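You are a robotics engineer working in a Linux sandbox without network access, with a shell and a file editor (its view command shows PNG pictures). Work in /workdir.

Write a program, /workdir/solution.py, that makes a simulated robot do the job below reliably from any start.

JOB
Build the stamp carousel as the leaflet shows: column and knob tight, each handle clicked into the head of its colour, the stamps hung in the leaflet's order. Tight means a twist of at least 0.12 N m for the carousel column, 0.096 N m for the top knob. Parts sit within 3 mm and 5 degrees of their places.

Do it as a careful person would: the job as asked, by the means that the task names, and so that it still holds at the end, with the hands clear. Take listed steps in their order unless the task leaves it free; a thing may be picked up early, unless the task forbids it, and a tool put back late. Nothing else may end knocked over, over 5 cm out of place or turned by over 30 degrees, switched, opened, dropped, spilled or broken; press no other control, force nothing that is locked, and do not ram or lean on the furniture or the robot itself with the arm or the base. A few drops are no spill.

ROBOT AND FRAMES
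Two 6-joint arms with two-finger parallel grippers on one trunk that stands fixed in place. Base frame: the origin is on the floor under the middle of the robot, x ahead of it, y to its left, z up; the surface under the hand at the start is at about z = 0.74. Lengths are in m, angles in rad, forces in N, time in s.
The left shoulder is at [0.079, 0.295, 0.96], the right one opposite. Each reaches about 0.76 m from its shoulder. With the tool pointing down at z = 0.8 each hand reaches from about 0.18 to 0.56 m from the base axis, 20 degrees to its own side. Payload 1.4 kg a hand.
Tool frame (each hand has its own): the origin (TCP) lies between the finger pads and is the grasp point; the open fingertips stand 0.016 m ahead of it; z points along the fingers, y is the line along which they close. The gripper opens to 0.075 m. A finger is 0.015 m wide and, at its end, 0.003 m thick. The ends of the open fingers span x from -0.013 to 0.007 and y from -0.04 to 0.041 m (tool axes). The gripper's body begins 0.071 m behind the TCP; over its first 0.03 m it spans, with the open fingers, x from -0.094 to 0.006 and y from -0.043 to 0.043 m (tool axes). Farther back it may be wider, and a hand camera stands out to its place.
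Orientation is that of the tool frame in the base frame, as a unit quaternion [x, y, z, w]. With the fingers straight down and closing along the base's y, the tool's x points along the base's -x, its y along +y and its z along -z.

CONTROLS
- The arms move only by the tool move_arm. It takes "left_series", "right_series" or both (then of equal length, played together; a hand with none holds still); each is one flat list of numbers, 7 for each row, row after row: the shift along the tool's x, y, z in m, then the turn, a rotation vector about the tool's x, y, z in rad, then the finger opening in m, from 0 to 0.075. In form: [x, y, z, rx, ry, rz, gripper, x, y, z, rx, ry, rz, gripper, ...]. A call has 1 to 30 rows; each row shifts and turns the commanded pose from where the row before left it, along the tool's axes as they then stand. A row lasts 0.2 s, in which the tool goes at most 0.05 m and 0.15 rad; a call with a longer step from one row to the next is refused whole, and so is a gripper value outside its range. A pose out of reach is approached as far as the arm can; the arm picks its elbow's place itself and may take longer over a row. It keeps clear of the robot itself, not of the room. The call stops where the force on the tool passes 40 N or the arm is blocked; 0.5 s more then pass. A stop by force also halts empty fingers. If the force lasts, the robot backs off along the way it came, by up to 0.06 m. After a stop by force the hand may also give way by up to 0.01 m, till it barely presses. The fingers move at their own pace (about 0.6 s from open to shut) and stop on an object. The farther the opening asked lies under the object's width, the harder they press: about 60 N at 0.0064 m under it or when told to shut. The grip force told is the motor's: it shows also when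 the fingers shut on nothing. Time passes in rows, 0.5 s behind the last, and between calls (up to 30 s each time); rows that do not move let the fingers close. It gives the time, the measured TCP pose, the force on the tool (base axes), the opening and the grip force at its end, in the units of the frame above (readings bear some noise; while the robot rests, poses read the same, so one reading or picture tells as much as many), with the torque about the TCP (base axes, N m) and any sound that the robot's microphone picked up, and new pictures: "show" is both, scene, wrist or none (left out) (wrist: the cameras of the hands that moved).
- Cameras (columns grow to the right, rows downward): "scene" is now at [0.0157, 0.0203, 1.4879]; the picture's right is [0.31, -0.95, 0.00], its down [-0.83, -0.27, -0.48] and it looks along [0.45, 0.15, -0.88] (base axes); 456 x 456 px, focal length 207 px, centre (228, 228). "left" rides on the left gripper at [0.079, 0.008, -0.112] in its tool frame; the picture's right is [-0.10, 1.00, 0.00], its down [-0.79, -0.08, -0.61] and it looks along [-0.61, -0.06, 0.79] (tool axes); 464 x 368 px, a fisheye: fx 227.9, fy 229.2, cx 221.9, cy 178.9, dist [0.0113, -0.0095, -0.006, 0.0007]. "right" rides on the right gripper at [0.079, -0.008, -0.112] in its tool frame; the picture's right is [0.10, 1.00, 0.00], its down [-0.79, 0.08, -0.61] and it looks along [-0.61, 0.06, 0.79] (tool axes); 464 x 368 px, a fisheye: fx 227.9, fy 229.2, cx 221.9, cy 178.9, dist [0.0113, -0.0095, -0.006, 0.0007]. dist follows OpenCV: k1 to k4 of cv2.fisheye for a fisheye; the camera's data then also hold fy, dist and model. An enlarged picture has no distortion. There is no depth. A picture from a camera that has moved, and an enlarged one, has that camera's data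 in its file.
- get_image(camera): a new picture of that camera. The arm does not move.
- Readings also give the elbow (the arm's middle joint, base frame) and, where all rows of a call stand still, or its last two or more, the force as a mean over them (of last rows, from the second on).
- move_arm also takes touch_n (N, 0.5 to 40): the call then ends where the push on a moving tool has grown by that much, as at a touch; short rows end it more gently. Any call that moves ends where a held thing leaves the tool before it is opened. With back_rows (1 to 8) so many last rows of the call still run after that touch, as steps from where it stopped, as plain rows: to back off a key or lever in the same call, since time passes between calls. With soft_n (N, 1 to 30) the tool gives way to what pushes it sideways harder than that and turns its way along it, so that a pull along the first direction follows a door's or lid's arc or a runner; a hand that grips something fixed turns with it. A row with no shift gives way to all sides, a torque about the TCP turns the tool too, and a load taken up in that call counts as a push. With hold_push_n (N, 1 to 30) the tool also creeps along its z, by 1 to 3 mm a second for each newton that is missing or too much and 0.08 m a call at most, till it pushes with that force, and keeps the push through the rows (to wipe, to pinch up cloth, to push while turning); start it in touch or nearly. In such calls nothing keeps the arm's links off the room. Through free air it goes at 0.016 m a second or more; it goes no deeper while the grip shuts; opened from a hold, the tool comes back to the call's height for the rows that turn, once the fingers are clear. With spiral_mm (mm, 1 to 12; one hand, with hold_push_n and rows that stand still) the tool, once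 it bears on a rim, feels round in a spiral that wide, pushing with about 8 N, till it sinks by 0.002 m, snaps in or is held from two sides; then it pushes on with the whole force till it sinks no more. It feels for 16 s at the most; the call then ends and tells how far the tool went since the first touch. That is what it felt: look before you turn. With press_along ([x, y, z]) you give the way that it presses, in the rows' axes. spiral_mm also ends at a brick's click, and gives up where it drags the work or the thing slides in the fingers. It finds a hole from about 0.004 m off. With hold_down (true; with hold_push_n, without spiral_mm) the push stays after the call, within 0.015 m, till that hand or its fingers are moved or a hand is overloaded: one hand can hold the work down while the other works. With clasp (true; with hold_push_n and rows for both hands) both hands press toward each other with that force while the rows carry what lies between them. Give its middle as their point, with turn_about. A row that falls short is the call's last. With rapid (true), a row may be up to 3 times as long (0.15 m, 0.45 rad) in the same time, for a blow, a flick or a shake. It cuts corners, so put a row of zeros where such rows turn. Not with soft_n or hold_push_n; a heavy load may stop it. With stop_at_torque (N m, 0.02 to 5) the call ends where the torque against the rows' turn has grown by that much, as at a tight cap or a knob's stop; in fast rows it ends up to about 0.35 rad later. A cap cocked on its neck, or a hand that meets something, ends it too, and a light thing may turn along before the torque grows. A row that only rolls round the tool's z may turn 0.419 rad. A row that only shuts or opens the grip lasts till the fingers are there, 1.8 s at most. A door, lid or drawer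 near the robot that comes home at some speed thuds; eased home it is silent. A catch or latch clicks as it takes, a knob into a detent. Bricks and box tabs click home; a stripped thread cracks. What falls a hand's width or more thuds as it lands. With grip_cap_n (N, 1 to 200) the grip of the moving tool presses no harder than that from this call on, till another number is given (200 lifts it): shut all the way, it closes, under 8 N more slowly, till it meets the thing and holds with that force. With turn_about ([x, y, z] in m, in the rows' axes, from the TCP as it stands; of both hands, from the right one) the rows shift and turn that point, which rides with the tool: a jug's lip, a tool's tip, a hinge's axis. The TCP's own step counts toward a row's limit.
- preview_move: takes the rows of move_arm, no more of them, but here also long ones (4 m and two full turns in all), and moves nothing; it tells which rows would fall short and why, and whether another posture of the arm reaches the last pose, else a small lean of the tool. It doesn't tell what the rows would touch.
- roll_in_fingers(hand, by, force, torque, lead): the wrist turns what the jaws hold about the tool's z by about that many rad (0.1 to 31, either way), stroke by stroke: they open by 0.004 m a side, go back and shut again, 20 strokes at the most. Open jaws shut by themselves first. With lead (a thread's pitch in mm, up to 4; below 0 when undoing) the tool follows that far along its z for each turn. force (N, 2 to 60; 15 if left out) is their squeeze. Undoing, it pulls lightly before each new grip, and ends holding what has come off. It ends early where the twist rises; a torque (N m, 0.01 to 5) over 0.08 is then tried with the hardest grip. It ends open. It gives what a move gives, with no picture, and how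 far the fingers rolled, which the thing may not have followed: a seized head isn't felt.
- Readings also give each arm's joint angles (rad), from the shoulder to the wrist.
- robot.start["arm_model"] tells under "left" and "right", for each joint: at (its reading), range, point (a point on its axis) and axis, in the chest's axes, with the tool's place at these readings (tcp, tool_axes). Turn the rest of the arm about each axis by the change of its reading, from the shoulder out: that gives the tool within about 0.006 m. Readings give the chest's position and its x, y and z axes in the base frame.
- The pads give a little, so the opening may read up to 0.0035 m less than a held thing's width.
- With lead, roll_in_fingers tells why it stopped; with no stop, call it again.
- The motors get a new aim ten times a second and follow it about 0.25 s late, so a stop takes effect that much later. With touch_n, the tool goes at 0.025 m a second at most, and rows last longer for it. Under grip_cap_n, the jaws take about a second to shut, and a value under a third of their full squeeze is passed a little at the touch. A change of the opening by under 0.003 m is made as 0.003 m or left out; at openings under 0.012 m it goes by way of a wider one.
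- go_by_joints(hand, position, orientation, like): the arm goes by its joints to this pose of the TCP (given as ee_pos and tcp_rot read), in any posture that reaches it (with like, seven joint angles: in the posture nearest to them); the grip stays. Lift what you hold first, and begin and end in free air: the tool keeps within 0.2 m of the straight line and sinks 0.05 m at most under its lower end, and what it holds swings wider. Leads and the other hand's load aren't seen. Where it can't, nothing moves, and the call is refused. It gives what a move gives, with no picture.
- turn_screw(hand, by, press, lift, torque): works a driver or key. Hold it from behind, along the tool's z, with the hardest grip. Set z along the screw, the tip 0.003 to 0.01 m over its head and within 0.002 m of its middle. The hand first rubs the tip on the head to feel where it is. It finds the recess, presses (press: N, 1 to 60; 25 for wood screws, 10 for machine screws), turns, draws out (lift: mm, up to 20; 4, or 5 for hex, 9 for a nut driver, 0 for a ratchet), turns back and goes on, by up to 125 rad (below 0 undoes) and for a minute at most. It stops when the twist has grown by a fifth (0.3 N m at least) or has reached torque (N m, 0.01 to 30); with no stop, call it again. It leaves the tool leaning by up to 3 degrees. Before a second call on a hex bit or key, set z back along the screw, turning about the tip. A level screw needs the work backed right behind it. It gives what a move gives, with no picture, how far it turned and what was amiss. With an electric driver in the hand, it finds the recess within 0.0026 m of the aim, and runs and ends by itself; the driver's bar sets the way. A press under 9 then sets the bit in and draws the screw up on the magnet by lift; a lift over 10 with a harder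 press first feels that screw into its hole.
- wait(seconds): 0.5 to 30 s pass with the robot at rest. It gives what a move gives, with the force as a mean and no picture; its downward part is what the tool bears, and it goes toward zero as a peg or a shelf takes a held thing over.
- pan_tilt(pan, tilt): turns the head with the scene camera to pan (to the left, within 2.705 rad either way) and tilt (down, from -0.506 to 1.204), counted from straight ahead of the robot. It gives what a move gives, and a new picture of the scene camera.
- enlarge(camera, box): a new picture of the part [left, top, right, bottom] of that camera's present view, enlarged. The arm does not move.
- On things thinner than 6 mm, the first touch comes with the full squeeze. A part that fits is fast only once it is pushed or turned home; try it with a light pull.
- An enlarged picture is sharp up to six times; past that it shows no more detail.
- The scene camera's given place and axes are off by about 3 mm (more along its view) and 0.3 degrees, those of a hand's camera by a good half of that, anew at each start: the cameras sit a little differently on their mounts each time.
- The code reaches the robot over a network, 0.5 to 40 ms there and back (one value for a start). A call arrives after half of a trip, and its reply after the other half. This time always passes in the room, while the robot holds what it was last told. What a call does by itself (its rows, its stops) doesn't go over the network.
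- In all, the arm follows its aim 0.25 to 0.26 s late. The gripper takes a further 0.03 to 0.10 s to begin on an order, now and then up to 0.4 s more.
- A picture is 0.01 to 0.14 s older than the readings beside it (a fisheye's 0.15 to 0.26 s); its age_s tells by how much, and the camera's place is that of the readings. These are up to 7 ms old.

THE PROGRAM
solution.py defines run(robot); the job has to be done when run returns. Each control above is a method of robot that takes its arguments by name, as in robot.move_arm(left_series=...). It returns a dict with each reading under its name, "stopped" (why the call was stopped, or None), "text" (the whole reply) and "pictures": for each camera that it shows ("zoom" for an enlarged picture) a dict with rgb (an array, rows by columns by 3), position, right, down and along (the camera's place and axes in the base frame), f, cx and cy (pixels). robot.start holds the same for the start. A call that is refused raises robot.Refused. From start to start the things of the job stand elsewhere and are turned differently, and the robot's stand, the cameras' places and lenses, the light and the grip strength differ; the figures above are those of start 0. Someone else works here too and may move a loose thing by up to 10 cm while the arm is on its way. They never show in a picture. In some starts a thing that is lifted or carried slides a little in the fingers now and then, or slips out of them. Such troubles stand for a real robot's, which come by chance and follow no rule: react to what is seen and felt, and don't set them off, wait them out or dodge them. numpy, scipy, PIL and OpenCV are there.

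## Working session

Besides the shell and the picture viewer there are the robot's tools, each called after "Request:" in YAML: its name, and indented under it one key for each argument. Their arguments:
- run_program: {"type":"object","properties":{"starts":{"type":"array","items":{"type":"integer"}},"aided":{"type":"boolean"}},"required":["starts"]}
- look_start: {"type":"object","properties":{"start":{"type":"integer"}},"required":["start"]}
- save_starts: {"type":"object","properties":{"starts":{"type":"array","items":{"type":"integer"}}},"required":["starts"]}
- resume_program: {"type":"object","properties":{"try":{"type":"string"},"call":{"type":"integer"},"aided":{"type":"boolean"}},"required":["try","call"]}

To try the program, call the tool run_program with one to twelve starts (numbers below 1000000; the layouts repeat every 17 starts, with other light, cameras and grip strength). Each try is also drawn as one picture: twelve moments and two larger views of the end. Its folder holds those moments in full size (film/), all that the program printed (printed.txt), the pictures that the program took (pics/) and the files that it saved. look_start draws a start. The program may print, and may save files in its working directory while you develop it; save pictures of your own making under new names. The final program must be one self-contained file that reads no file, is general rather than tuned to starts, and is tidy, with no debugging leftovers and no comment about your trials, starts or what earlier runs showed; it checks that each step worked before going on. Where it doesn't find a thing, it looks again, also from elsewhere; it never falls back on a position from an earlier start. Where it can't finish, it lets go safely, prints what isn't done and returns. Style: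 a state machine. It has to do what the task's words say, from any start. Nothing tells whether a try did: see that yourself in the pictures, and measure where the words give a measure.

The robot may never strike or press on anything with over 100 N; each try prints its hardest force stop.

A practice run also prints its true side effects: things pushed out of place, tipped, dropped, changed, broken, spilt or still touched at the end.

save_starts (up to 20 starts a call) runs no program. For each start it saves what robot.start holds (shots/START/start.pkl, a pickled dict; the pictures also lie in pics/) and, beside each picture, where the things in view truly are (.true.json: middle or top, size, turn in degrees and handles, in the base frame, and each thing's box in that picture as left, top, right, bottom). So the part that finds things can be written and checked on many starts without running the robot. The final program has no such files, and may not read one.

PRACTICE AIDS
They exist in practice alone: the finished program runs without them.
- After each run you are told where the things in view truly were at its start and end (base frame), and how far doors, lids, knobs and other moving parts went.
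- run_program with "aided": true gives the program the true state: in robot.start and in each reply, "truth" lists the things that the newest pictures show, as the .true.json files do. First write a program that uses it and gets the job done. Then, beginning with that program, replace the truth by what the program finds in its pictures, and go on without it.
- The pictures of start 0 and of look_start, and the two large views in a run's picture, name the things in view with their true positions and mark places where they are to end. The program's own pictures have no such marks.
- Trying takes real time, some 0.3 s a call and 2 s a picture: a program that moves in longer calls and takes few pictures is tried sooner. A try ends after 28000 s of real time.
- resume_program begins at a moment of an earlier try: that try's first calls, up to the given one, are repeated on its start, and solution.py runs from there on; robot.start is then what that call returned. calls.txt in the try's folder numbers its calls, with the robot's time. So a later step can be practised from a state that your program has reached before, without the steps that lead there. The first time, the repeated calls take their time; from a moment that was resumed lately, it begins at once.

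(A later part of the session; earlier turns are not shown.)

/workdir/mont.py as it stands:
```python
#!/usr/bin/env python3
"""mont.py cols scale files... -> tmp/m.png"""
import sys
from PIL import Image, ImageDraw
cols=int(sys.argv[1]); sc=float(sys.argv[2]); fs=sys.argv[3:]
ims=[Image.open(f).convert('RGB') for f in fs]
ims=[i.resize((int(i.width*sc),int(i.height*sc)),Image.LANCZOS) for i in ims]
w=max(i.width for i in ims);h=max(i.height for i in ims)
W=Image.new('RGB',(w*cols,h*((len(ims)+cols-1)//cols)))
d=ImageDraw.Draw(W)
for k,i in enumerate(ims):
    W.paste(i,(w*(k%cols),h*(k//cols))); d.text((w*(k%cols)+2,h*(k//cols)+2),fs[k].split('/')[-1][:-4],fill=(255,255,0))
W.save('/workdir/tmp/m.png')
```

Request:
run_program:
  starts: [17,19,24,26,27,28,29,30,31,32,33,37]

```text
start 17: the program ran to its end; ended at 1891 s after 970 calls; force stops 0; side effects: none; picture: runs/057_start17/film.png
truly, at the start (base frame, m): carousel foot middle [0.418, 0.264, 0.757], turned -169.0 degrees; stamp wheel middle [0.442, 0.45, 0.752], turned -17.0 degrees; brass collar middle [0.395, 0.112, 0.745], turned -8.0 degrees; stamp head middle [0.341, 0.029, 0.752], turned -74.0 degrees; stamp head middle [0.315, 0.183, 0.752], turned 6.0 degrees; stamp head middle [0.288, 0.089, 0.752], turned 155.0 degrees; stamp head middle [0.631, -0.178, 0.752], turned -127.0 degrees; stamp head middle [0.644, -0.008, 0.752], turned -115.0 degrees; stamp head middle [0.336, -0.175, 0.752], turned 66.0 degrees; carousel column middle [0.5, 0.063, 0.751], turned 134.0 degrees; top knob middle [0.551, 0.052, 0.754], turned 13.0 degrees; stamp handle middle [0.468, 0.13, 0.752], turned 138.0 degrees; stamp handle middle [0.3, -0.073, 0.752], turned 83.0 degrees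; stamp handle middle [0.544, 0.262, 0.752], turned -136.0 degrees; stamp handle middle [0.374, -0.074, 0.752], turned 45.0 degrees; stamp handle middle [0.542, 0.159, 0.752], turned -82.0 degrees
truly, at the end (base frame, m): carousel foot middle [0.353, 0.328, 0.757], turned -172.0 degrees; stamp wheel middle [0.353, 0.327, 0.869], turned -20.0 degrees; brass collar middle [0.353, 0.327, 0.887], turned 33.0 degrees; stamp head middle [0.308, 0.291, 0.819], turned -36.0 degrees; stamp head middle [0.361, 0.27, 0.819], turned 74.0 degrees; top knob middle [0.353, 0.328, 0.907], turned -167.0 degrees; stamp handle middle [0.408, 0.307, 0.853], turned 118.0 degrees; stamp handle middle [0.399, 0.365, 0.853], turned -24.0 degrees; stamp handle middle [0.343, 0.385, 0.853], turned 17.0 degrees; stamp handle middle [0.298, 0.348, 0.853], turned -160.0 degrees; stamp handle middle [0.308, 0.291, 0.853], turned -36.0 degrees; stamp handle middle [0.361, 0.27, 0.853], turned -99.0 degrees; care tray middle [0.41, 0.72, 0.755], turned -90.0 degrees
[970] The stamp carousel is built.
calls 970 robot 1890 s real 2769 s

start 19: the program ran to its end; ended at 2131 s after 1137 calls; force stops 0; side effects: none; picture: runs/057_start19/film.png
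truly, at the start (base frame, m): carousel foot middle [0.458, 0.078, 0.757], turned -3.0 degrees; stamp wheel middle [0.541, 0.35, 0.752], turned 18.0 degrees; brass collar middle [0.531, 0.2, 0.745], turned -131.0 degrees; stamp head middle [0.332, 0.068, 0.752], turned -180.0 degrees; stamp head middle [0.369, -0.306, 0.752], turned 154.0 degrees; stamp head middle [0.425, -0.206, 0.752], turned 147.0 degrees; stamp head middle [0.441, -0.298, 0.752], turned 47.0 degrees; stamp head middle [0.402, -0.15, 0.752], turned 63.0 degrees; stamp head middle [0.525, -0.02, 0.752], turned -129.0 degrees; carousel column middle [0.629, 0.118, 0.751], turned -155.0 degrees; top knob middle [0.578, 0.147, 0.754], turned -72.0 degrees; stamp handle middle [0.535, -0.306, 0.752], turned -5.0 degrees; stamp handle middle [0.438, -0.091, 0.752], turned -45.0 degrees; stamp handle middle [0.616, -0.018, 0.752], turned 52.0 degrees; stamp handle middle [0.334, 0.232, 0.752], turned 64.0 degrees; stamp handle middle [0.693, -0.263, 0.752], turned 140.0 degrees
truly, at the end (base frame, m): carousel foot middle [0.386, 0.319, 0.757], turned -11.0 degrees; stamp wheel middle [0.386, 0.319, 0.869], turned 13.0 degrees; brass collar middle [0.386, 0.319, 0.887], turned -87.0 degrees; stamp head middle [0.328, 0.307, 0.819], turned 167.0 degrees; stamp head middle [0.369, 0.262, 0.819], turned 168.0 degrees; top knob middle [0.386, 0.319, 0.907], turned -8.0 degrees; stamp handle middle [0.444, 0.332, 0.853], turned -25.0 degrees; stamp handle middle [0.402, 0.374, 0.853], turned 164.0 degrees; stamp handle middle [0.347, 0.362, 0.853], turned 19.0 degrees; stamp handle middle [0.328, 0.307, 0.853], turned -140.0 degrees; stamp handle middle [0.369, 0.262, 0.853], turned -132.0 degrees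; stamp handle middle [0.425, 0.276, 0.853], turned -163.0 degrees; care tray middle [0.46, 0.62, 0.755], turned -90.0 degrees
[1137] The stamp carousel is built.
calls 1137 robot 2131 s real 2914 s

start 24: the program ran to its end; ended at 591 s after 256 calls; force stops 0; side effects: sc column on the floor; picture: runs/057_start24/film.png
truly, at the start (base frame, m): carousel foot middle [0.478, 0.188, 0.757], turned -87.0 degrees; stamp wheel middle [0.453, 0.444, 0.752], turned -84.0 degrees; stamp head middle [0.381, 0.165, 0.752], turned 2.0 degrees; stamp head middle [0.405, -0.105, 0.752], turned -45.0 degrees; stamp head middle [0.607, 0.151, 0.752], turned 61.0 degrees; stamp head middle [0.435, -0.18, 0.752], turned -169.0 degrees; stamp head middle [0.389, 0.068, 0.752], turned 139.0 degrees; carousel column middle [0.343, 0.352, 0.751], turned -20.0 degrees; top knob middle [0.327, 0.401, 0.754], turned -102.0 degrees; stamp handle middle [0.433, -0.026, 0.752], turned -56.0 degrees; stamp handle middle [0.344, -0.042, 0.752], turned -151.0 degrees; stamp handle middle [0.583, 0.067, 0.752], turned 170.0 degrees; stamp handle middle [0.545, 0.297, 0.752], turned 132.0 degrees; stamp handle middle [0.37, -0.174, 0.752], turned 46.0 degrees; stamp handle middle [0.681, -0.109, 0.752], turned 17.0 degrees; handle block middle [0.55, -0.06, 0.748], turned -90.0 degrees
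truly, at the end (base frame, m): carousel foot middle [0.441, 0.285, 0.757], turned -90.0 degrees; stamp wheel middle [0.451, 0.447, 0.752], turned -84.0 degrees; brass collar middle [0.515, 0.08, 0.745], turned 138.0 degrees; stamp head middle [0.381, 0.165, 0.752], turned 2.0 degrees; stamp head middle [0.405, -0.105, 0.752], turned -45.0 degrees; stamp head middle [0.607, 0.151, 0.752], turned 61.0 degrees; stamp head middle [0.435, -0.18, 0.752], turned -169.0 degrees; stamp head middle [0.748, -0.143, 0.752], turned 12.0 degrees; stamp head middle [0.389, 0.068, 0.752], turned 139.0 degrees; carousel column middle [0.127, 0.311, 0.011], turned -121.0 degrees; top knob middle [0.347, 0.432, 0.754], turned -102.0 degrees; stamp handle middle [0.433, -0.026, 0.752], turned -56.0 degrees; stamp handle middle [0.344, -0.042, 0.752], turned -151.0 degrees; stamp handle middle [0.583, 0.067, 0.752], turned 170.0 degrees; stamp handle middle [0.444, 0.046, 0.752], turned 167.0 degrees; stamp handle middle [0.37, -0.174, 0.752], turned 46.0 degrees
[106] Setback: the left arm stopped: stopped in row 6 (left hand): the held thing left the tool; the commanded pose is now the measured one
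[134] Setback: the left arm stopped: stopped in row 22 (left hand): the held thing left the tool; the commanded pose is now the measured one
[154] Setback: the left arm stopped: a pose is out of reach
[178] Setback: the fingers did not close well on the column
[197] Setback: the left arm stopped: a pose is out of reach
[215] Setback: the column is not where it was
[238] Setback: the fingers did not close well on the column
[256] Not done: column, wheel, collar, knob, red stamp, orange stamp, yellow stamp, green stamp, blue stamp, purple stamp
calls 256 robot 591 s real 994 s

start 26: the program ran to its end; ended at 2042 s after 1105 calls; force stops 0; side effects: none; picture: runs/057_start26/film.png
truly, at the start (base frame, m): carousel foot middle [0.48, 0.16, 0.757], turned -90.0 degrees; stamp wheel middle [0.43, 0.455, 0.752], turned -109.0 degrees; brass collar middle [0.623, 0.199, 0.745], turned -78.0 degrees; stamp head middle [0.429, -0.11, 0.752], turned -50.0 degrees; stamp head middle [0.654, -0.18, 0.752], turned -69.0 degrees; stamp head middle [0.351, 0.101, 0.752], turned 79.0 degrees; stamp head middle [0.575, 0.064, 0.752], turned 114.0 degrees; stamp head middle [0.423, -0.005, 0.752], turned 177.0 degrees; stamp head middle [0.588, -0.194, 0.752], turned 22.0 degrees; carousel column middle [0.464, 0.046, 0.751], turned -99.0 degrees; top knob middle [0.514, 0.281, 0.754], turned 45.0 degrees; stamp handle middle [0.392, 0.271, 0.752], turned 133.0 degrees; stamp handle middle [0.338, -0.078, 0.752], turned -108.0 degrees; stamp handle middle [0.6, 0.136, 0.752], turned -148.0 degrees; stamp handle middle [0.352, 0.012, 0.752], turned -106.0 degrees; stamp handle middle [0.703, -0.092, 0.752], turned -11.0 degrees
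truly, at the end (base frame, m): carousel foot middle [0.408, 0.255, 0.757], turned -100.0 degrees; stamp wheel middle [0.408, 0.254, 0.869], turned -136.0 degrees; brass collar middle [0.408, 0.254, 0.887], turned -105.0 degrees; stamp head middle [0.352, 0.271, 0.819], turned -179.0 degrees; stamp head middle [0.366, 0.214, 0.819], turned 50.0 degrees; top knob middle [0.408, 0.255, 0.907], turned 119.0 degrees; stamp handle middle [0.463, 0.238, 0.853], turned -158.0 degrees; stamp handle middle [0.45, 0.295, 0.853], turned -60.0 degrees; stamp handle middle [0.394, 0.31, 0.853], turned 26.0 degrees; stamp handle middle [0.352, 0.271, 0.853], turned -84.0 degrees; stamp handle middle [0.366, 0.214, 0.853], turned 42.0 degrees; stamp handle middle [0.422, 0.198, 0.853], turned -86.0 degrees; care tray middle [0.46, 0.72, 0.755], turned -90.0 degrees
[1105] The stamp carousel is built.
calls 1105 robot 2042 s real 2927 s

start 27: the program ran to its end; ended at 2066 s after 1094 calls; force stops 0; side effects: none; picture: runs/057_start27/film.png
truly, at the start (base frame, m): carousel foot middle [0.461, 0.191, 0.757], turned 31.0 degrees; stamp wheel middle [0.455, 0.457, 0.752], turned -107.0 degrees; brass collar middle [0.283, 0.335, 0.745], turned -109.0 degrees; stamp head middle [0.336, -0.186, 0.752], turned -170.0 degrees; stamp head middle [0.409, -0.164, 0.752], turned -114.0 degrees; stamp head middle [0.515, 0.081, 0.752], turned -104.0 degrees; stamp head middle [0.381, -0.106, 0.752], turned 29.0 degrees; stamp head middle [0.412, -0.002, 0.752], turned 80.0 degrees; stamp head middle [0.408, 0.055, 0.752], turned 89.0 degrees; carousel column middle [0.467, 0.313, 0.751], turned -41.0 degrees; top knob middle [0.333, 0.299, 0.754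], turned -168.0 degrees; stamp handle middle [0.256, 0.162, 0.748], turned -142.0 degrees; stamp handle middle [0.636, -0.215, 0.752], turned -164.0 degrees; stamp handle middle [0.695, -0.094, 0.752], turned -89.0 degrees; stamp handle middle [0.335, 0.16, 0.752], turned 126.0 degrees; stamp handle middle [0.339, -0.009, 0.752], turned -103.0 degrees
truly, at the end (base frame, m): carousel foot middle [0.436, 0.281, 0.757], turned 30.0 degrees; stamp wheel middle [0.436, 0.28, 0.869], turned -128.0 degrees; brass collar middle [0.436, 0.28, 0.887], turned -71.0 degrees; stamp head middle [0.379, 0.287, 0.819], turned 96.0 degrees; stamp head middle [0.401, 0.234, 0.819], turned 138.0 degrees; stamp head middle [0.458, 0.225, 0.819], turned 93.0 degrees; top knob middle [0.436, 0.281, 0.907], turned 132.0 degrees; stamp handle middle [0.492, 0.273, 0.853], turned -178.0 degrees; stamp handle middle [0.471, 0.326, 0.853], turned -123.0 degrees; stamp handle middle [0.413, 0.335, 0.853], turned -28.0 degrees; stamp handle middle [0.379, 0.287, 0.853], turned 151.0 degrees; stamp handle middle [0.401, 0.234, 0.853], turned -130.0 degrees; stamp handle middle [0.458, 0.225, 0.853], turned -87.0 degrees; care tray middle [0.41, 0.72, 0.755], turned -90.0 degrees
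[343] Setback: the knob is not where it was
[1094] The stamp carousel is built.
calls 1094 robot 2066 s real 2923 s

start 28: the program ran to its end; ended at 1972 s after 1014 calls; force stops 0; side effects: none; picture: runs/057_start28/film.png
truly, at the start (base frame, m): carousel foot middle [0.378, 0.133, 0.757], turned -89.0 degrees; stamp wheel middle [0.361, 0.317, 0.752], turned -3.0 degrees; brass collar middle [0.221, 0.2, 0.745], turned 26.0 degrees; stamp head middle [0.351, -0.122, 0.752], turned -68.0 degrees; stamp head middle [0.387, -0.234, 0.752], turned -105.0 degrees; stamp head middle [0.497, 0.101, 0.752], turned 81.0 degrees; stamp head middle [0.266, 0.064, 0.752], turned 142.0 degrees; stamp head middle [0.256, -0.127, 0.752], turned -107.0 degrees; stamp head middle [0.276, 0.131, 0.752], turned 42.0 degrees; carousel column middle [0.504, 0.175, 0.751], turned 57.0 degrees; top knob middle [0.242, 0.253, 0.754], turned -81.0 degrees; stamp handle middle [0.491, 0.033, 0.752], turned 41.0 degrees; stamp handle middle [0.623, -0.186, 0.752], turned -24.0 degrees; stamp handle middle [0.504, -0.24, 0.752], turned 6.0 degrees; stamp handle middle [0.388, 0.017, 0.752], turned -157.0 degrees; stamp handle middle [0.322, -0.208, 0.752], turned -139.0 degrees
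truly, at the end (base frame, m): carousel foot middle [0.41, 0.177, 0.757], turned -90.0 degrees; stamp wheel middle [0.409, 0.177, 0.869], turned -49.0 degrees; brass collar middle [0.41, 0.177, 0.887], turned -62.0 degrees; stamp head middle [0.449, 0.134, 0.819], turned 82.0 degrees; top knob middle [0.41, 0.177, 0.907], turned -130.0 degrees; stamp handle middle [0.465, 0.188, 0.853], turned -56.0 degrees; stamp handle middle [0.43, 0.232, 0.853], turned 98.0 degrees; stamp handle middle [0.373, 0.221, 0.853], turned -107.0 degrees; stamp handle middle [0.353, 0.166, 0.853], turned 24.0 degrees; stamp handle middle [0.39, 0.123, 0.853], turned -120.0 degrees; stamp handle middle [0.449, 0.134, 0.853], turned -4.0 degrees; care tray middle [0.36, 0.67, 0.755], turned -90.0 degrees
[1014] The stamp carousel is built.
calls 1014 robot 1972 s real 2824 s

start 29: the program ran to its end; ended at 2221 s after 1160 calls; force stops 0; side effects: none; picture: runs/057_start29/film.png
truly, at the start (base frame, m): carousel foot middle [0.43, 0.11, 0.757], turned -90.0 degrees; stamp wheel middle [0.389, 0.388, 0.752], turned 26.0 degrees; brass collar middle [0.384, 0.201, 0.745], turned 13.0 degrees; stamp head middle [0.349, -0.075, 0.752], turned -8.0 degrees; stamp head middle [0.322, -0.026, 0.752], turned -87.0 degrees; stamp head middle [0.334, -0.153, 0.752], turned -174.0 degrees; stamp head middle [0.402, -0.151, 0.752], turned 65.0 degrees; stamp head middle [0.399, -0.24, 0.752], turned 133.0 degrees; stamp head middle [0.613, -0.116, 0.752], turned -11.0 degrees; carousel column middle [0.511, 0.204, 0.751], turned -105.0 degrees; top knob middle [0.294, 0.242, 0.754], turned -58.0 degrees; stamp handle middle [0.571, 0.183, 0.752], turned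 -180.0 degrees; stamp handle middle [0.469, -0.235, 0.752], turned 30.0 degrees; stamp handle middle [0.578, 0.1, 0.752], turned -111.0 degrees; stamp handle middle [0.461, 0.025, 0.752], turned 9.0 degrees; stamp handle middle [0.311, -0.23, 0.752], turned -70.0 degrees
truly, at the end (base frame, m): carousel foot middle [0.363, 0.239, 0.757], turned -101.0 degrees; stamp wheel middle [0.362, 0.239, 0.869], turned 74.0 degrees; brass collar middle [0.362, 0.239, 0.887], turned 87.0 degrees; stamp head middle [0.305, 0.225, 0.819], turned 159.0 degrees; stamp head middle [0.402, 0.197, 0.819], turned 24.0 degrees; top knob middle [0.363, 0.239, 0.907], turned -25.0 degrees; stamp handle middle [0.418, 0.252, 0.853], turned 49.0 degrees; stamp handle middle [0.377, 0.294, 0.853], turned -167.0 degrees; stamp handle middle [0.321, 0.282, 0.853], turned 120.0 degrees; stamp handle middle [0.305, 0.225, 0.853], turned -163.0 degrees; stamp handle middle [0.345, 0.185, 0.853], turned -116.0 degrees; stamp handle middle [0.402, 0.197, 0.853], turned -118.0 degrees; care tray middle [0.41, 0.67, 0.755], turned -90.0 degrees
[1160] The stamp carousel is built.
calls 1160 robot 2221 s real 3090 s

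start 30: the program ran to its end; ended at 2225 s after 1177 calls; force stops 0; side effects: none; picture: runs/057_start30/film.png
truly, at the start (base frame, m): carousel foot middle [0.487, 0.153, 0.757], turned -94.0 degrees; stamp wheel middle [0.546, 0.343, 0.752], turned -113.0 degrees; brass collar middle [0.342, 0.159, 0.745], turned 30.0 degrees; stamp head middle [0.375, -0.035, 0.752], turned 130.0 degrees; stamp head middle [0.698, -0.196, 0.752], turned -114.0 degrees; stamp head middle [0.592, 0.106, 0.752], turned -159.0 degrees; stamp head middle [0.529, 0.036, 0.752], turned -96.0 degrees; stamp head middle [0.37, 0.023, 0.752], turned -171.0 degrees; stamp head middle [0.348, -0.136, 0.752], turned -47.0 degrees; carousel column middle [0.338, 0.237, 0.749], turned 97.0 degrees; top knob middle [0.614, 0.023, 0.754], turned -52.0 degrees; stamp handle middle [0.517, -0.241, 0.752], turned -86.0 degrees; stamp handle middle [0.452, -0.049, 0.752], turned 58.0 degrees; stamp handle middle [0.452, 0.043, 0.752], turned 112.0 degrees; stamp handle middle [0.414, -0.226, 0.752], turned -149.0 degrees; stamp handle middle [0.436, -0.151, 0.752], turned 14.0 degrees
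truly, at the end (base frame, m): carousel foot middle [0.384, 0.305, 0.757], turned -100.0 degrees; stamp wheel middle [0.383, 0.304, 0.869], turned -114.0 degrees; brass collar middle [0.383, 0.304, 0.887], turned 125.0 degrees; stamp head middle [0.359, 0.251, 0.819], turned 115.0 degrees; stamp head middle [0.416, 0.258, 0.819], turned -1.0 degrees; top knob middle [0.384, 0.304, 0.907], turned 113.0 degrees; stamp handle middle [0.442, 0.31, 0.853], turned 137.0 degrees; stamp handle middle [0.407, 0.358, 0.853], turned -130.0 degrees; stamp handle middle [0.35, 0.352, 0.853], turned -92.0 degrees; stamp handle middle [0.325, 0.299, 0.853], turned -83.0 degrees; stamp handle middle [0.359, 0.251, 0.853], turned -154.0 degrees; stamp handle middle [0.416, 0.258, 0.853], turned 122.0 degrees; care tray middle [0.46, 0.67, 0.755], turned -90.0 degrees
[675] Setback: the orange handle does not go onto the orange head
[1177] The stamp carousel is built.
calls 1177 robot 2224 s real 3037 s

start 31: the program ran to its end; ended at 2027 s after 1049 calls; force stops 0; side effects: none; picture: runs/057_start31/film.png
truly, at the start (base frame, m): carousel foot middle [0.527, 0.073, 0.757], turned 14.0 degrees; stamp wheel middle [0.439, 0.349, 0.752], turned 172.0 degrees; brass collar middle [0.546, 0.215, 0.745], turned -139.0 degrees; stamp head middle [0.397, 0.026, 0.752], turned 113.0 degrees; stamp head middle [0.389, -0.075, 0.752], turned 126.0 degrees; stamp head middle [0.411, -0.226, 0.752], turned 105.0 degrees; stamp head middle [0.715, -0.217, 0.752], turned -167.0 degrees; stamp head middle [0.31, -0.091, 0.752], turned -16.0 degrees; stamp head middle [0.415, -0.163, 0.752], turned -5.0 degrees; carousel column middle [0.398, 0.174, 0.751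], turned 174.0 degrees; top knob middle [0.292, 0.089, 0.754], turned 142.0 degrees; stamp handle middle [0.337, 0.021, 0.752], turned 152.0 degrees; stamp handle middle [0.254, -0.178, 0.747], turned -148.0 degrees; stamp handle middle [0.475, -0.312, 0.752], turned -136.0 degrees; stamp handle middle [0.361, -0.171, 0.752], turned -89.0 degrees; stamp handle middle [0.63, -0.27, 0.752], turned 3.0 degrees
truly, at the end (base frame, m): carousel foot middle [0.411, 0.197, 0.757], turned 3.0 degrees; stamp wheel middle [0.411, 0.197, 0.869], turned 144.0 degrees; brass collar middle [0.411, 0.197, 0.887], turned -103.0 degrees; stamp head middle [0.365, 0.231, 0.819], turned -66.0 degrees; stamp head middle [0.358, 0.173, 0.819], turned 48.0 degrees; stamp head middle [0.406, 0.14, 0.819], turned -20.0 degrees; carousel column middle [0.411, 0.197, 0.833], turned -31.0 degrees; top knob middle [0.411, 0.197, 0.907], turned -102.0 degrees; stamp handle middle [0.459, 0.162, 0.853], turned -177.0 degrees; stamp handle middle [0.465, 0.22, 0.853], turned 164.0 degrees; stamp handle middle [0.417, 0.254, 0.853], turned 173.0 degrees; stamp handle middle [0.365, 0.231, 0.853], turned -120.0 degrees; stamp handle middle [0.358, 0.173, 0.853], turned 139.0 degrees; stamp handle middle [0.406, 0.14, 0.853], turned 128.0 degrees; care tray middle [0.41, 0.62, 0.755], turned -90.0 degrees; handle block middle [0.5, -0.16, 0.748], turned -90.0 degrees
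[519] Setback: the orange handle has slid in the fingers
[528] Setback: the right arm stopped: a pose is out of reach
[531] Setback: the right arm stopped: a pose is out of reach
[1049] The stamp carousel is built.
calls 1049 robot 2027 s real 2961 s

start 32: the program ran to its end; ended at 1881 s after 1013 calls; force stops 0; side effects: none; picture: runs/057_start32/film.png
truly, at the start (base frame, m): carousel foot middle [0.442, 0.214, 0.757], turned 156.0 degrees; stamp wheel middle [0.524, 0.427, 0.752], turned -101.0 degrees; brass collar middle [0.548, 0.174, 0.745], turned 94.0 degrees; stamp head middle [0.454, -0.19, 0.752], turned -175.0 degrees; stamp head middle [0.512, 0.093, 0.752], turned 135.0 degrees; stamp head middle [0.398, -0.167, 0.752], turned 105.0 degrees; stamp head middle [0.634, 0.091, 0.752], turned -92.0 degrees; stamp head middle [0.435, -0.009, 0.752], turned -90.0 degrees; stamp head middle [0.438, -0.067, 0.752], turned -129.0 degrees; carousel column middle [0.579, 0.281, 0.751], turned 54.0 degrees; top knob middle [0.336, 0.174, 0.754], turned -95.0 degrees; stamp handle middle [0.388, 0.047, 0.752], turned -160.0 degrees; stamp handle middle [0.664, -0.189, 0.752], turned 83.0 degrees; stamp handle middle [0.596, 0.161, 0.752], turned -83.0 degrees; stamp handle middle [0.353, -0.04, 0.752], turned -147.0 degrees; stamp handle middle [0.576, 0.08, 0.752], turned -63.0 degrees
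truly, at the end (base frame, m): carousel foot middle [0.415, 0.327, 0.757], turned 152.0 degrees; stamp wheel middle [0.415, 0.326, 0.869], turned -109.0 degrees; brass collar middle [0.415, 0.326, 0.887], turned 121.0 degrees; stamp head middle [0.358, 0.316, 0.819], turned -13.0 degrees; stamp head middle [0.397, 0.271, 0.819], turned 0.0 degrees; stamp head middle [0.454, 0.283, 0.819], turned -107.0 degrees; top knob middle [0.415, 0.327, 0.907], turned -148.0 degrees; stamp handle middle [0.471, 0.338, 0.853], turned 127.0 degrees; stamp handle middle [0.433, 0.382, 0.853], turned -118.0 degrees; stamp handle middle [0.375, 0.37, 0.853], turned -122.0 degrees; stamp handle middle [0.358, 0.316, 0.853], turned -107.0 degrees; stamp handle middle [0.397, 0.271, 0.853], turned -108.0 degrees; stamp handle middle [0.454, 0.283, 0.853], turned 121.0 degrees; care tray middle [0.46, 0.72, 0.755], turned -90.0 degrees
[1013] The stamp carousel is built.
calls 1013 robot 1881 s real 2653 s

start 33: the program ran to its end; ended at 2050 s after 1087 calls; force stops 0; side effects: none; picture: runs/057_start33/film.png
truly, at the start (base frame, m): carousel foot middle [0.437, 0.137, 0.757], turned -11.0 degrees; stamp wheel middle [0.497, 0.394, 0.752], turned 179.0 degrees; brass collar middle [0.356, 0.39, 0.745], turned 92.0 degrees; stamp head middle [0.27, 0.16, 0.752], turned 95.0 degrees; stamp head middle [0.594, -0.245, 0.752], turned 174.0 degrees; stamp head middle [0.364, -0.189, 0.752], turned 2.0 degrees; stamp head middle [0.567, 0.012, 0.752], turned -74.0 degrees; stamp head middle [0.287, 0.024, 0.752], turned -105.0 degrees; stamp head middle [0.395, -0.134, 0.752], turned 153.0 degrees; carousel column middle [0.327, 0.146, 0.751],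 turned -165.0 degrees; top knob middle [0.384, 0.311, 0.754], turned -94.0 degrees; stamp handle middle [0.54, 0.119, 0.752], turned -94.0 degrees; stamp handle middle [0.67, -0.17, 0.752], turned 93.0 degrees; stamp handle middle [0.501, -0.235, 0.752], turned 156.0 degrees; stamp handle middle [0.4, -0.058, 0.752], turned -99.0 degrees; stamp handle middle [0.309, -0.037, 0.752], turned -155.0 degrees
truly, at the end (base frame, m): carousel foot middle [0.421, 0.221, 0.757], turned -13.0 degrees; stamp wheel middle [0.42, 0.221, 0.869], turned 161.0 degrees; brass collar middle [0.42, 0.221, 0.887], turned 139.0 degrees; stamp head middle [0.366, 0.24, 0.819], turned -16.0 degrees; stamp head middle [0.376, 0.182, 0.819], turned -136.0 degrees; stamp head middle [0.43, 0.164, 0.819], turned 155.0 degrees; top knob middle [0.421, 0.221, 0.907], turned -26.0 degrees; stamp handle middle [0.475, 0.201, 0.853], turned 4.0 degrees; stamp handle middle [0.465, 0.259, 0.853], turned -126.0 degrees; stamp handle middle [0.41, 0.278, 0.853], turned -171.0 degrees; stamp handle middle [0.366, 0.24, 0.853], turned -60.0 degrees; stamp handle middle [0.376, 0.182, 0.853], turned 27.0 degrees; stamp handle middle [0.43, 0.164, 0.853], turned 95.0 degrees; care tray middle [0.41, 0.67, 0.755], turned -90.0 degrees
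[51] Setback: the knob is not where it was
[1087] The stamp carousel is built.
calls 1087 robot 2050 s real 2873 s

start 37: the program ran to its end; ended at 2135 s after 1142 calls; force stops 0; side effects: none; picture: runs/057_start37/film.png
truly, at the start (base frame, m): carousel foot middle [0.56, 0.157, 0.757], turned 130.0 degrees; stamp wheel middle [0.5, 0.452, 0.752], turned -113.0 degrees; brass collar middle [0.524, 0.293, 0.745], turned 112.0 degrees; stamp head middle [0.353, 0.045, 0.752], turned 151.0 degrees; stamp head middle [0.453, -0.115, 0.752], turned 91.0 degrees; stamp head middle [0.414, -0.044, 0.752], turned 169.0 degrees; stamp head middle [0.693, -0.081, 0.752], turned 49.0 degrees; stamp head middle [0.335, -0.048, 0.752], turned 5.0 degrees; stamp head middle [0.339, -0.209, 0.752], turned 106.0 degrees; carousel column middle [0.355, 0.197, 0.751], turned -180.0 degrees; top knob middle [0.408, 0.108, 0.754], turned 54.0 degrees; stamp handle middle [0.51, -0.184, 0.752], turned -123.0 degrees; stamp handle middle [0.438, -0.221, 0.752], turned -118.0 degrees; stamp handle middle [0.413, 0.05, 0.752], turned -73.0 degrees; stamp handle middle [0.705, -0.152, 0.752], turned 134.0 degrees; stamp handle middle [0.385, -0.125, 0.752], turned -97.0 degrees
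truly, at the end (base frame, m): carousel foot middle [0.454, 0.299, 0.757], turned 117.0 degrees; stamp wheel middle [0.454, 0.298, 0.869], turned -124.0 degrees; brass collar middle [0.454, 0.298, 0.887], turned 120.0 degrees; stamp head middle [0.397, 0.302, 0.819], turned 85.0 degrees; stamp head middle [0.421, 0.25, 0.819], turned 90.0 degrees; top knob middle [0.454, 0.299, 0.907], turned -172.0 degrees; stamp handle middle [0.51, 0.294, 0.853], turned -20.0 degrees; stamp handle middle [0.486, 0.346, 0.853], turned -51.0 degrees; stamp handle middle [0.429, 0.351, 0.853], turned 157.0 degrees; stamp handle middle [0.397, 0.302, 0.853], turned -101.0 degrees; stamp handle middle [0.421, 0.25, 0.853], turned -39.0 degrees; stamp handle middle [0.479, 0.247, 0.853], turned 114.0 degrees; care tray middle [0.46, 0.72, 0.755], turned -90.0 degrees
[450] Setback: the left arm stopped: stopped in row 10 (left hand): the held thing left the tool; the commanded pose is now the measured one
[1142] The stamp carousel is built.
calls 1142 robot 2135 s real 3002 s
```

```bash
cd /workdir/runs/057_start24; sed -n '/\[4[0-9]\] /,$p' log.txt | cut -c1-170 | head -150
```

```text
  [40] locate(12) 0.91 [ 0.2 -0.6 -0.   3.3  5.4  1. ]
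== [40] LOOK ['column']  robot 119 s, real 307 s
== [50] CLEAR_SITE ['column']  robot 128 s, real 332 s
  [50] take green handle left grip 0 lean 100 merit -0.20 at [555.5 272.4 753.6]
  [52] locate(0) 0.89 [-0.9  0.6  0.6 -2.   0.3  1. ]
  [52] sight green handle 0.82 [ -0.2   0.2   0.  -11.2]
  [53] settle(0) [-0.3  0.3 -0.4 -0.5  3.2  1.9]
  [54] settle(0) [-0.5 -0.2  1.   1.1  1.2  5.8]
  [55] took: opening 25.2 (width 26.0)
  [56] put green handle at [455.2  52.  753.6]
  [59] locate(0) 0.96 [-0.8  1.   0.5 -2.4  0.3  0.8]
  [59] hold 0.94 [-0.2  0.  -0.   0.  -0.1  0.2]
  [64] locate(0) 0.88 [-0.6 -0.4 -0.1  0.6  0.7 -1.6]
  [64] sight green handle 0.87 [-6.   3.4  0.  44.4]
== [64] LOOK ['column']  robot 170 s, real 389 s
== [74] SLIDE_FOOT ['column']  robot 177 s, real 406 s
  [74] take foot left grip 0 lean 10 merit -0.95 at [474.4 179.3 740. ]
  [76] locate(0) 0.93 [-0.6 -0.1  0.6 -0.9 -0.9  0.7]
  [76] sight foot 1.00 [ 0.2  0.1 -0.   0. ]
  [77] settle(0) [-0.1 -0.1  0.6  0.8 -1.6  0.5]
  [78] settle(0) [ 0.4 -0.3  1.2 -2.2 -5.1 -3.7]
  [79] took: opening 7.0 (width 7.8)
  [88] locate(0) 0.93 [ 0.2 -0.4 -0.5 -0.1  0.6  2.4]
  [88] sight foot 1.00 [-0.2 -0.2 -0.   0. ]
== [88] LOOK ['column']  robot 211 s, real 446 s
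== [98] MOUNT ['column']  robot 216 s, real 461 s
  [98] take column left grip 1 lean 60 merit -1.73 at [333.7 334.9 751.6]
  [100] locate(0) 0.82 [-1.2 -1.2  0.8 -3.9  0.8  0. ]
  [100] sight column 0.73 [ -0.3  -0.1  -0.  -10.1]
  [101] settle(0) [ 0.3 -0.3 -0.4  2.3  4.8  1.2]
  [103] settle(1) [-0.2  0.3  0.3 -2.5  1.9  2.2]
  [104] took: opening 17.3 (width 18.0)
  [105] STOPPED: stopped in row 6 (left hand): the held thing left the tool; the commanded pose is now the measured one
!! [106] Setback: the left arm stopped: stopped in row 6 (left hand): the held thing left the tool; the commanded pose is now the measured one
== [106] RECOVER ['column']  robot 237 s, real 482 s
== [109] LOOK ['column']  robot 242 s, real 486 s
  [119] sought knob: (array([345.5, 421.4, 758. ]), 'tilt 0', 'moved 37.0')
  [119] sought column: (array([332.9, 333.7, 751.6]), 'tilt 94', None)
== [119] MOUNT ['column']  robot 247 s, real 511 s
  [119] take column left grip 0 lean 60 merit -2.77 at [332.9 333.7 751.6]
  [121] locate(0) 0.88 [-0.6 -1.4 -0.2 -2.5 -0.6 -0.1]
  [121] sight column 0.64 [ 0.1  0.8 -0.  16.5]
  [122] settle(0) [-0.2 -0.5 -0.  -3.4  2.1  2.7]
  [130] settle(7) [ 3.2  3.1  5.2  1.6 -8.6  2.1]
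  [131] took: opening 17.0 (width 18.0)
  [132] put column at [465.7 145.5 800. ]
  [133] STOPPED: stopped in row 22 (left hand): the held thing left the tool; the commanded pose is now the measured one
!! [134] Setback: the left arm stopped: stopped in row 22 (left hand): the held thing left the tool; the commanded pose is now the measured one
== [134] RECOVER ['column']  robot 290 s, real 560 s
  [135] heard: thud, thud
== [137] LOOK ['column']  robot 295 s, real 564 s
  [147] confirm moved wheel [-1.4  3.2 -0.  10.3]
  [147] sought column: None
  [149] locate(0) 0.93 [-0.  -1.5  0.  -0.8  1.4  1.2]
  [152] sought column: (array([258.1, 156.7, 751.6]), 'tilt 94', None)
== [152] MOUNT ['column']  robot 318 s, real 615 s
  [152] take column left grip 2 lean 60 merit -1.13 at [258.1 156.7 751.6]
  [153] STOPPED REACH: clock: 334.6
left_ee_pos: [0.256, 0.1415, 0.7947]
left_tcp_rot: [0.785, 0.559, 0.169, -0.209]
left_wrist_force: [1.2, 0.9, 3.4]
left_ft_torque: [0.0, 0.14, 0.01]
left_opening: 0.025
left_grasp_force: 0.0
left_joint angles: [1.007, 0.693, 0.0, 1.922, 0.983, 1.878, -0.826]
left_elbow: [0.161, 0.141, 1
  [154] took: opening 25.0 (width 18.0)
!! [154] Setback: the left arm stopped: a pose is out of reach
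== [154] RECOVER ['column']  robot 335 s, real 628 s
== [154] LOOK ['column']  robot 335 s, real 628 s
  [164] sought column: None
  [166] locate(0) 0.93 [ 0.2 -1.1 -0.1  1.   1.1  1.6]
  [169] sought column: (array([256.5, 154.3, 751.6]), 'tilt 94', None)
== [169] MOUNT ['column']  robot 361 s, real 682 s
  [169] take column right grip 2 lean -45 merit -1.05 at [256.5 154.3 751.6]
  [172] locate(0) 0.85 [ 0.4  0.2  0.4 -0.7 -5.1 -1.4]
  [172] sight column 0.47 [-1.3  1.7  0.  62.7]
  [174] settle(1) [ 0.1 -0.1 -0.4  9.   0.2  2.2]
  [177] settle(2) [ 0.3 -0.1  0.2  6.3  4.6 14.8]
  [178] took: opening 0.0 (width 18.0)
!! [178] Setback: the fingers did not close well on the column
== [178] RECOVER ['column']  robot 396 s, real 710 s
== [180] LOOK ['column']  robot 400 s, real 713 s
  [190] sought column: None
  [192] locate(0) 0.93 [ 0.1 -0.1  0.   2.3  1.   3.9]
  [195] sought column: (array([258.1, 154.7, 751.6]), 'tilt 94', None)
== [195] MOUNT ['column']  robot 426 s, real 768 s
  [195] take column left grip 2 lean 60 merit -1.99 at [258.1 154.7 751.6]
  [196] STOPPED REACH: clock: 441.7
left_ee_pos: [0.2562, 0.1396, 0.7948]
left_tcp_rot: [0.784, 0.56, 0.168, -0.211]
left_wrist_force: [0.5, -0.4, 3.0]
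left_ft_torque: [0.01, 0.18, 0.03]
left_opening: 0.0252
left_grasp_force: 0.2
left_joint angles: [1.007, 0.7, 0.0, 1.908, 0.995, 1.874, -0.822]
left_elbow: [0.1609, 0.139,
  [197] took: opening 25.2 (width 18.0)
!! [197] Setback: the left arm stopped: a pose is out of reach
== [197] RECOVER ['column']  robot 442 s, real 781 s
== [197] LOOK ['column']  robot 442 s, real 781 s
  [207] sought column: None
  [209] locate(0) 0.92 [-0.1 -0.6 -0.1  1.7  1.4  1.1]
  [212] sought column: (array([258.9, 156.7, 751.6]), 'tilt 94', None)
== [212] MOUNT ['column']  robot 469 s, real 836 s
  [212] take column right grip 2 lean -45 merit -1.83 at [258.9 156.7 751.6]
  [215] locate(0) 0.85 [-0.5  0.5 -0.5 -1.8 -3.7  1.1]
  [215] sight column 0.30 [0. 0. 0. 0.]
  [215] took: opening 25.0 (width 18.0)
!! [215] Setback: the column is not where it was
== [215] RECOVER ['column']  robot 494 s, real 856 s
== [215] LOOK ['column']  robot 494 s, real 856 s
  [225] sought column: None
  [227] locate(0) 0.94 [ 0.1 -0.8 -0.   1.4  1.1  1.4]
  [230] sought column: (array([266.5, 157.5, 751.6]), 'tilt 94', None)
== [230] MOUNT ['column']  robot 519 s, real 911 s
  [230] take column left grip 1 lean 60 merit -1.89 at [266.5 157.5 751.6]
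  [232] locate(0) 0.88 [-0.2 -0.  -0.7  2.3  1.7 -5. ]
  [232] sight column 0.57 [-4.7 -1.1 -0.  20.7]
  [235] settle(2) [-0.5  0.6  0.4  2.9  2.8 -0.7]
  [237] settle(1) [ 0.5  0.1  0.2 -0.7 -1.1  1.3]
  [238] took: opening 0.0 (width 18.0)
!! [238] Setback: the fingers did not close well on the column
== [238] RECOVER ['column']  robot 549 s, real 934 s
== [240] LOOK ['column']  robot 552 s, real 937 s
  [250] sought column: None
  [252] locate(0) 0.94 [ 0.3 -1.  -0.1  1.4  0.4  1. ]
  [255] sought column: (array([295.7, 129.9, 751.6]), 'tilt 94', None)
!! [256] Not done: column, wheel, collar, knob, red stamp, orange stamp, yellow stamp, green stamp, blue stamp, purple stamp
END real 994
```

View /workdir/runs/057_start24/film.png

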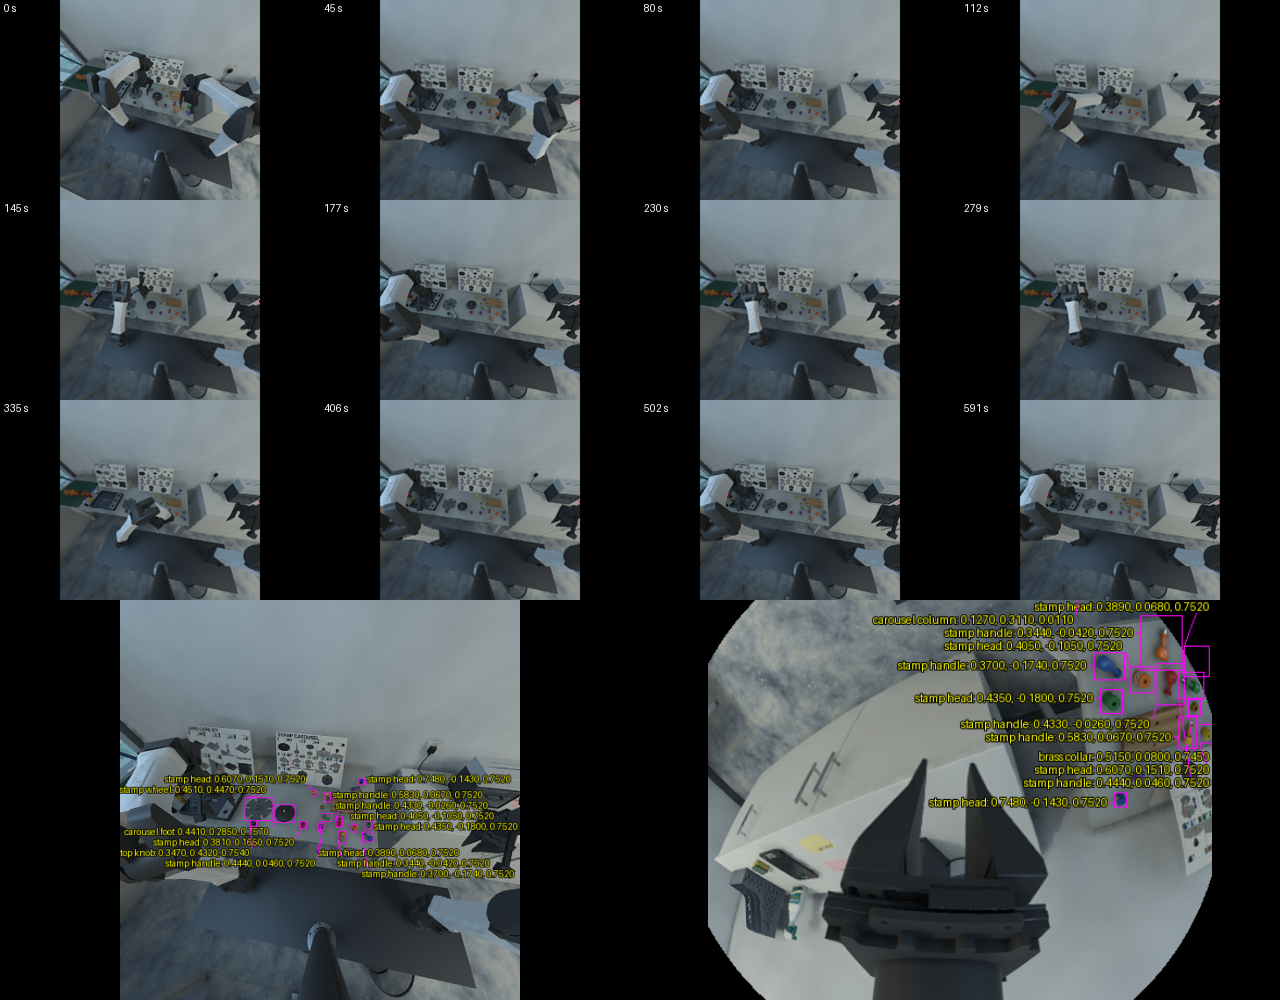

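```bash
cd /workdir/runs/057_start24; awk '$1>=98 && $1<=137' moves.txt | cut -c1-200; ls v | awk '$0>="0098" && $0<="0153"' | tr '\n' ' '; awk '$1>=98 && $1<=153' pics.txt | tr '\n' ';'; python3 /workdir/mont.py 2 1.0 v/0100_0.jpg v/0121_0.jpg; sed -n 98,137p calls.txt | cut -c1-220
```

```text
99 l 226.0 rows 11 a [0.4, 0.96, 1.46, 1.29, -0.2, 0.33] short [ 3.6  2.4 -5.1 12.4 -1.  -1.9] pull [ 5.1 -1.8 -6.1 10.8  2.2  2.1] 
101 l 229.6 rows 4 a [0.38, 0.98, 1.54, 1.21, -0.2, 0.34] short [ 1.9 -4.2  4.7 -3.2 -1.6 -4.8] pull [ 3.8 -7.6  3.3 -2.6  1.7 -0.6] 
102 l 231.7 rows 5 a [0.37, 0.98, 1.6, 1.14, -0.21, 0.35] short [ 2.3 -0.7  2.3 -3.6  0.7 -2.7] pull [ 4.2 -4.5  1.3 -3.1  3.5  1.3] 
103 l 233.1 rows 1 a [0.38, 0.99, 1.6, 1.14, -0.21, 0.35] short [-1.9 -0.9 -0.3  0.4  0.7 -0.4] pull [ 1.1 -4.7 -1.2  0.4  3.6  3.2] 
107 l 238.2 rows 1 a [0.37, 0.93, 1.61, 1.22, -0.21, 0.35] short [-0.5  0.2  0.5 -0.8 -0.4 -1.8] pull [ 2.  -3.6 -0.5 -0.6  2.7  2.1] 
109 l 242.3 rows 8 a [0.4, 0.93, 1.43, 1.4, -0.2, 0.33] short [ 1.2 -1.9  3.  -2.   2.9  2.7] pull [ 3.3 -5.8  1.7 -1.6  5.4  6. ] 
110 l 245.7 rows 11 a [0.55, -0.1, 1.75, 1.35, 0.0, 0.0] short [ 3.9  2.7 -0.1 -1.  -1.7 -4.1] pull [ 5.5  0.4 -2.2 -1.7  1.4 -0. ] 
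120 l 265.4 rows 11 a [0.41, 1.03, 1.32, 1.36, -0.19, 0.31] short [ 0.3  3.9 -2.7 10.9  0.8 -1.7] pull [ 2.8 -0.6 -3.9  9.7  3.6  2. ] 
122 l 269.1 rows 5 a [0.41, 1.04, 1.42, 1.27, -0.2, 0.32] short [-0.  -2.1  1.  -2.   3.  -0.6] pull [ 2.6 -5.8 -0.3 -1.4  5.4  3. ] 
123 l 271.2 rows 5 a [0.4, 1.03, 1.47, 1.21, -0.2, 0.34] short [ -3.6   9.4  14.  -15.2   0.5  -2.8] pull [  0.3   4.8  12.6 -13.1   3.4   0.9] 
124 l 272.6 rows 1 a [0.4, 1.03, 1.48, 1.2, -0.2, 0.33] short [-0.7 13.9  8.4 -5.4 -1.8  0.7] pull [ 2.   8.9  7.1 -4.4  1.4  4.1] 
125 l 273.9 rows 1 a [0.4, 1.03, 1.48, 1.2, -0.2, 0.34] short [-2.7 19.8 -1.5  2.   2.1 -7.7] pull [ 0.8 15.7 -0.9  1.2  4.4 -3.4] 
126 l 275.3 rows 1 a [0.4, 1.03, 1.48, 1.2, -0.2, 0.33] short [ 1.  17.4  1.7  0.9 -0.6  0.9] pull [ 3.1 15.   2.2  0.2  2.7  3.2] 
127 l 276.6 rows 1 a [0.4, 1.03, 1.47, 1.21, -0.2, 0.33] short [ -4.2  13.3   9.4 -12.    0.6   2.7] pull [ -0.1  12.7   9.7 -11.    3.7   4.9] 
128 l 278.0 rows 1 a [0.4, 1.03, 1.48, 1.2, -0.2, 0.33] short [-0.7 13.9  5.1 -2.  -1.1  1.9] pull [ 1.8 13.7  5.5 -2.2  2.3  4.5] 
129 l 279.3 rows 1 a [0.4, 1.03, 1.48, 1.2, -0.2, 0.33] short [-1.9 15.6  3.4 -0.9 -1.  -0.8] pull [ 1.1 15.2  4.8 -1.5  2.3  2.5] 
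130 l 280.7 rows 1 a [0.4, 1.03, 1.47, 1.21, -0.2, 0.33] short [-5.7 16.2  6.3 -9.7 -0.5 -2.1] pull [-1.  15.7  7.7 -9.5  2.6  1.4] 
132 l 284.0 rows 5 a [0.4, 0.99, 1.47, 1.27, -0.2, 0.33] short [ 0.2 -1.4  1.2 -6.6  0.3 -0.4] pull [  2.7 -10.8  -0.9  18.8  -3.6   2.9] 
135 l 291.5 rows 1 a [-0.53, 0.29, 2.06, 0.34, 0.82, 0.83] short [-0.1 -0.9 -0.3 -0.2  1.6  0.3] pull [ 2.5 -3.6 -2.4 -1.1  7.9  3.7] 
137 l 295.4 rows 8 a [-0.63, 0.22, 2.0, 0.56, 0.86, 0.97] short [  0.1  -3.1   7.9 -11.    0.1  -8.2] pull [  2.6  -5.5   5.6 -10.5   7.   -3.9] 
0098_0.jpg 0100_0.jpg 0119_0.jpg 0121_0.jpg 0147_0.jpg 0152_0.jpg 98 119_zoom.png;100 121_left.png;111 134_scene.png;112 135_zoom.png;113 136_zoom.png;114 137_zoom.png;115 138_zoom.png;116 139_zoom.png;117 140_zoom.png;118 141_zoom.png;119 142_zoom.png;121 145_left.png;139 165_scene.png;140 166_zoom.png;141 167_zoom.png;142 168_zoom.png;143 169_zoom.png;144 170_zoom.png;145 171_zoom.png;146 172_zoom.png;147 173_zoom.png;149 176_left.png;150 177_zoom.png;151 178_zoom.png;152 179_zoom.png;98 216.5 s enlarge
99 226.0 s move_arm
100 226.7 s move_arm
101 229.6 s move_arm
102 231.7 s move_arm
103 233.1 s move_arm
104 234.2 s move_arm
105 236.3 s move_arm
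106 237.0 s go_by_joints
107 238.2 s move_arm
108 239.5 s move_arm
109 242.3 s move_arm
110 245.7 s move_arm
111 246.7 s pan_tilt
112 246.7 s enlarge
113 246.8 s enlarge
114 246.8 s enlarge
115 246.9 s enlarge
116 246.9 s enlarge
117 246.9 s enlarge
118 247.0 s enlarge
119 247.0 s enlarge
120 265.4 s move_arm
121 266.1 s move_arm
122 269.1 s move_arm
123 271.2 s move_arm
124 272.6 s move_arm
125 273.9 s move_arm
126 275.3 s move_arm
127 276.6 s move_arm
128 278.0 s move_arm
129 279.3 s move_arm
130 280.7 s move_arm
131 281.8 s move_arm
132 284.0 s move_arm
133 289.6 s move_arm
134 290.4 s go_by_joints
135 291.5 s move_arm
136 292.7 s move_arm
137 295.4 s move_arm
```

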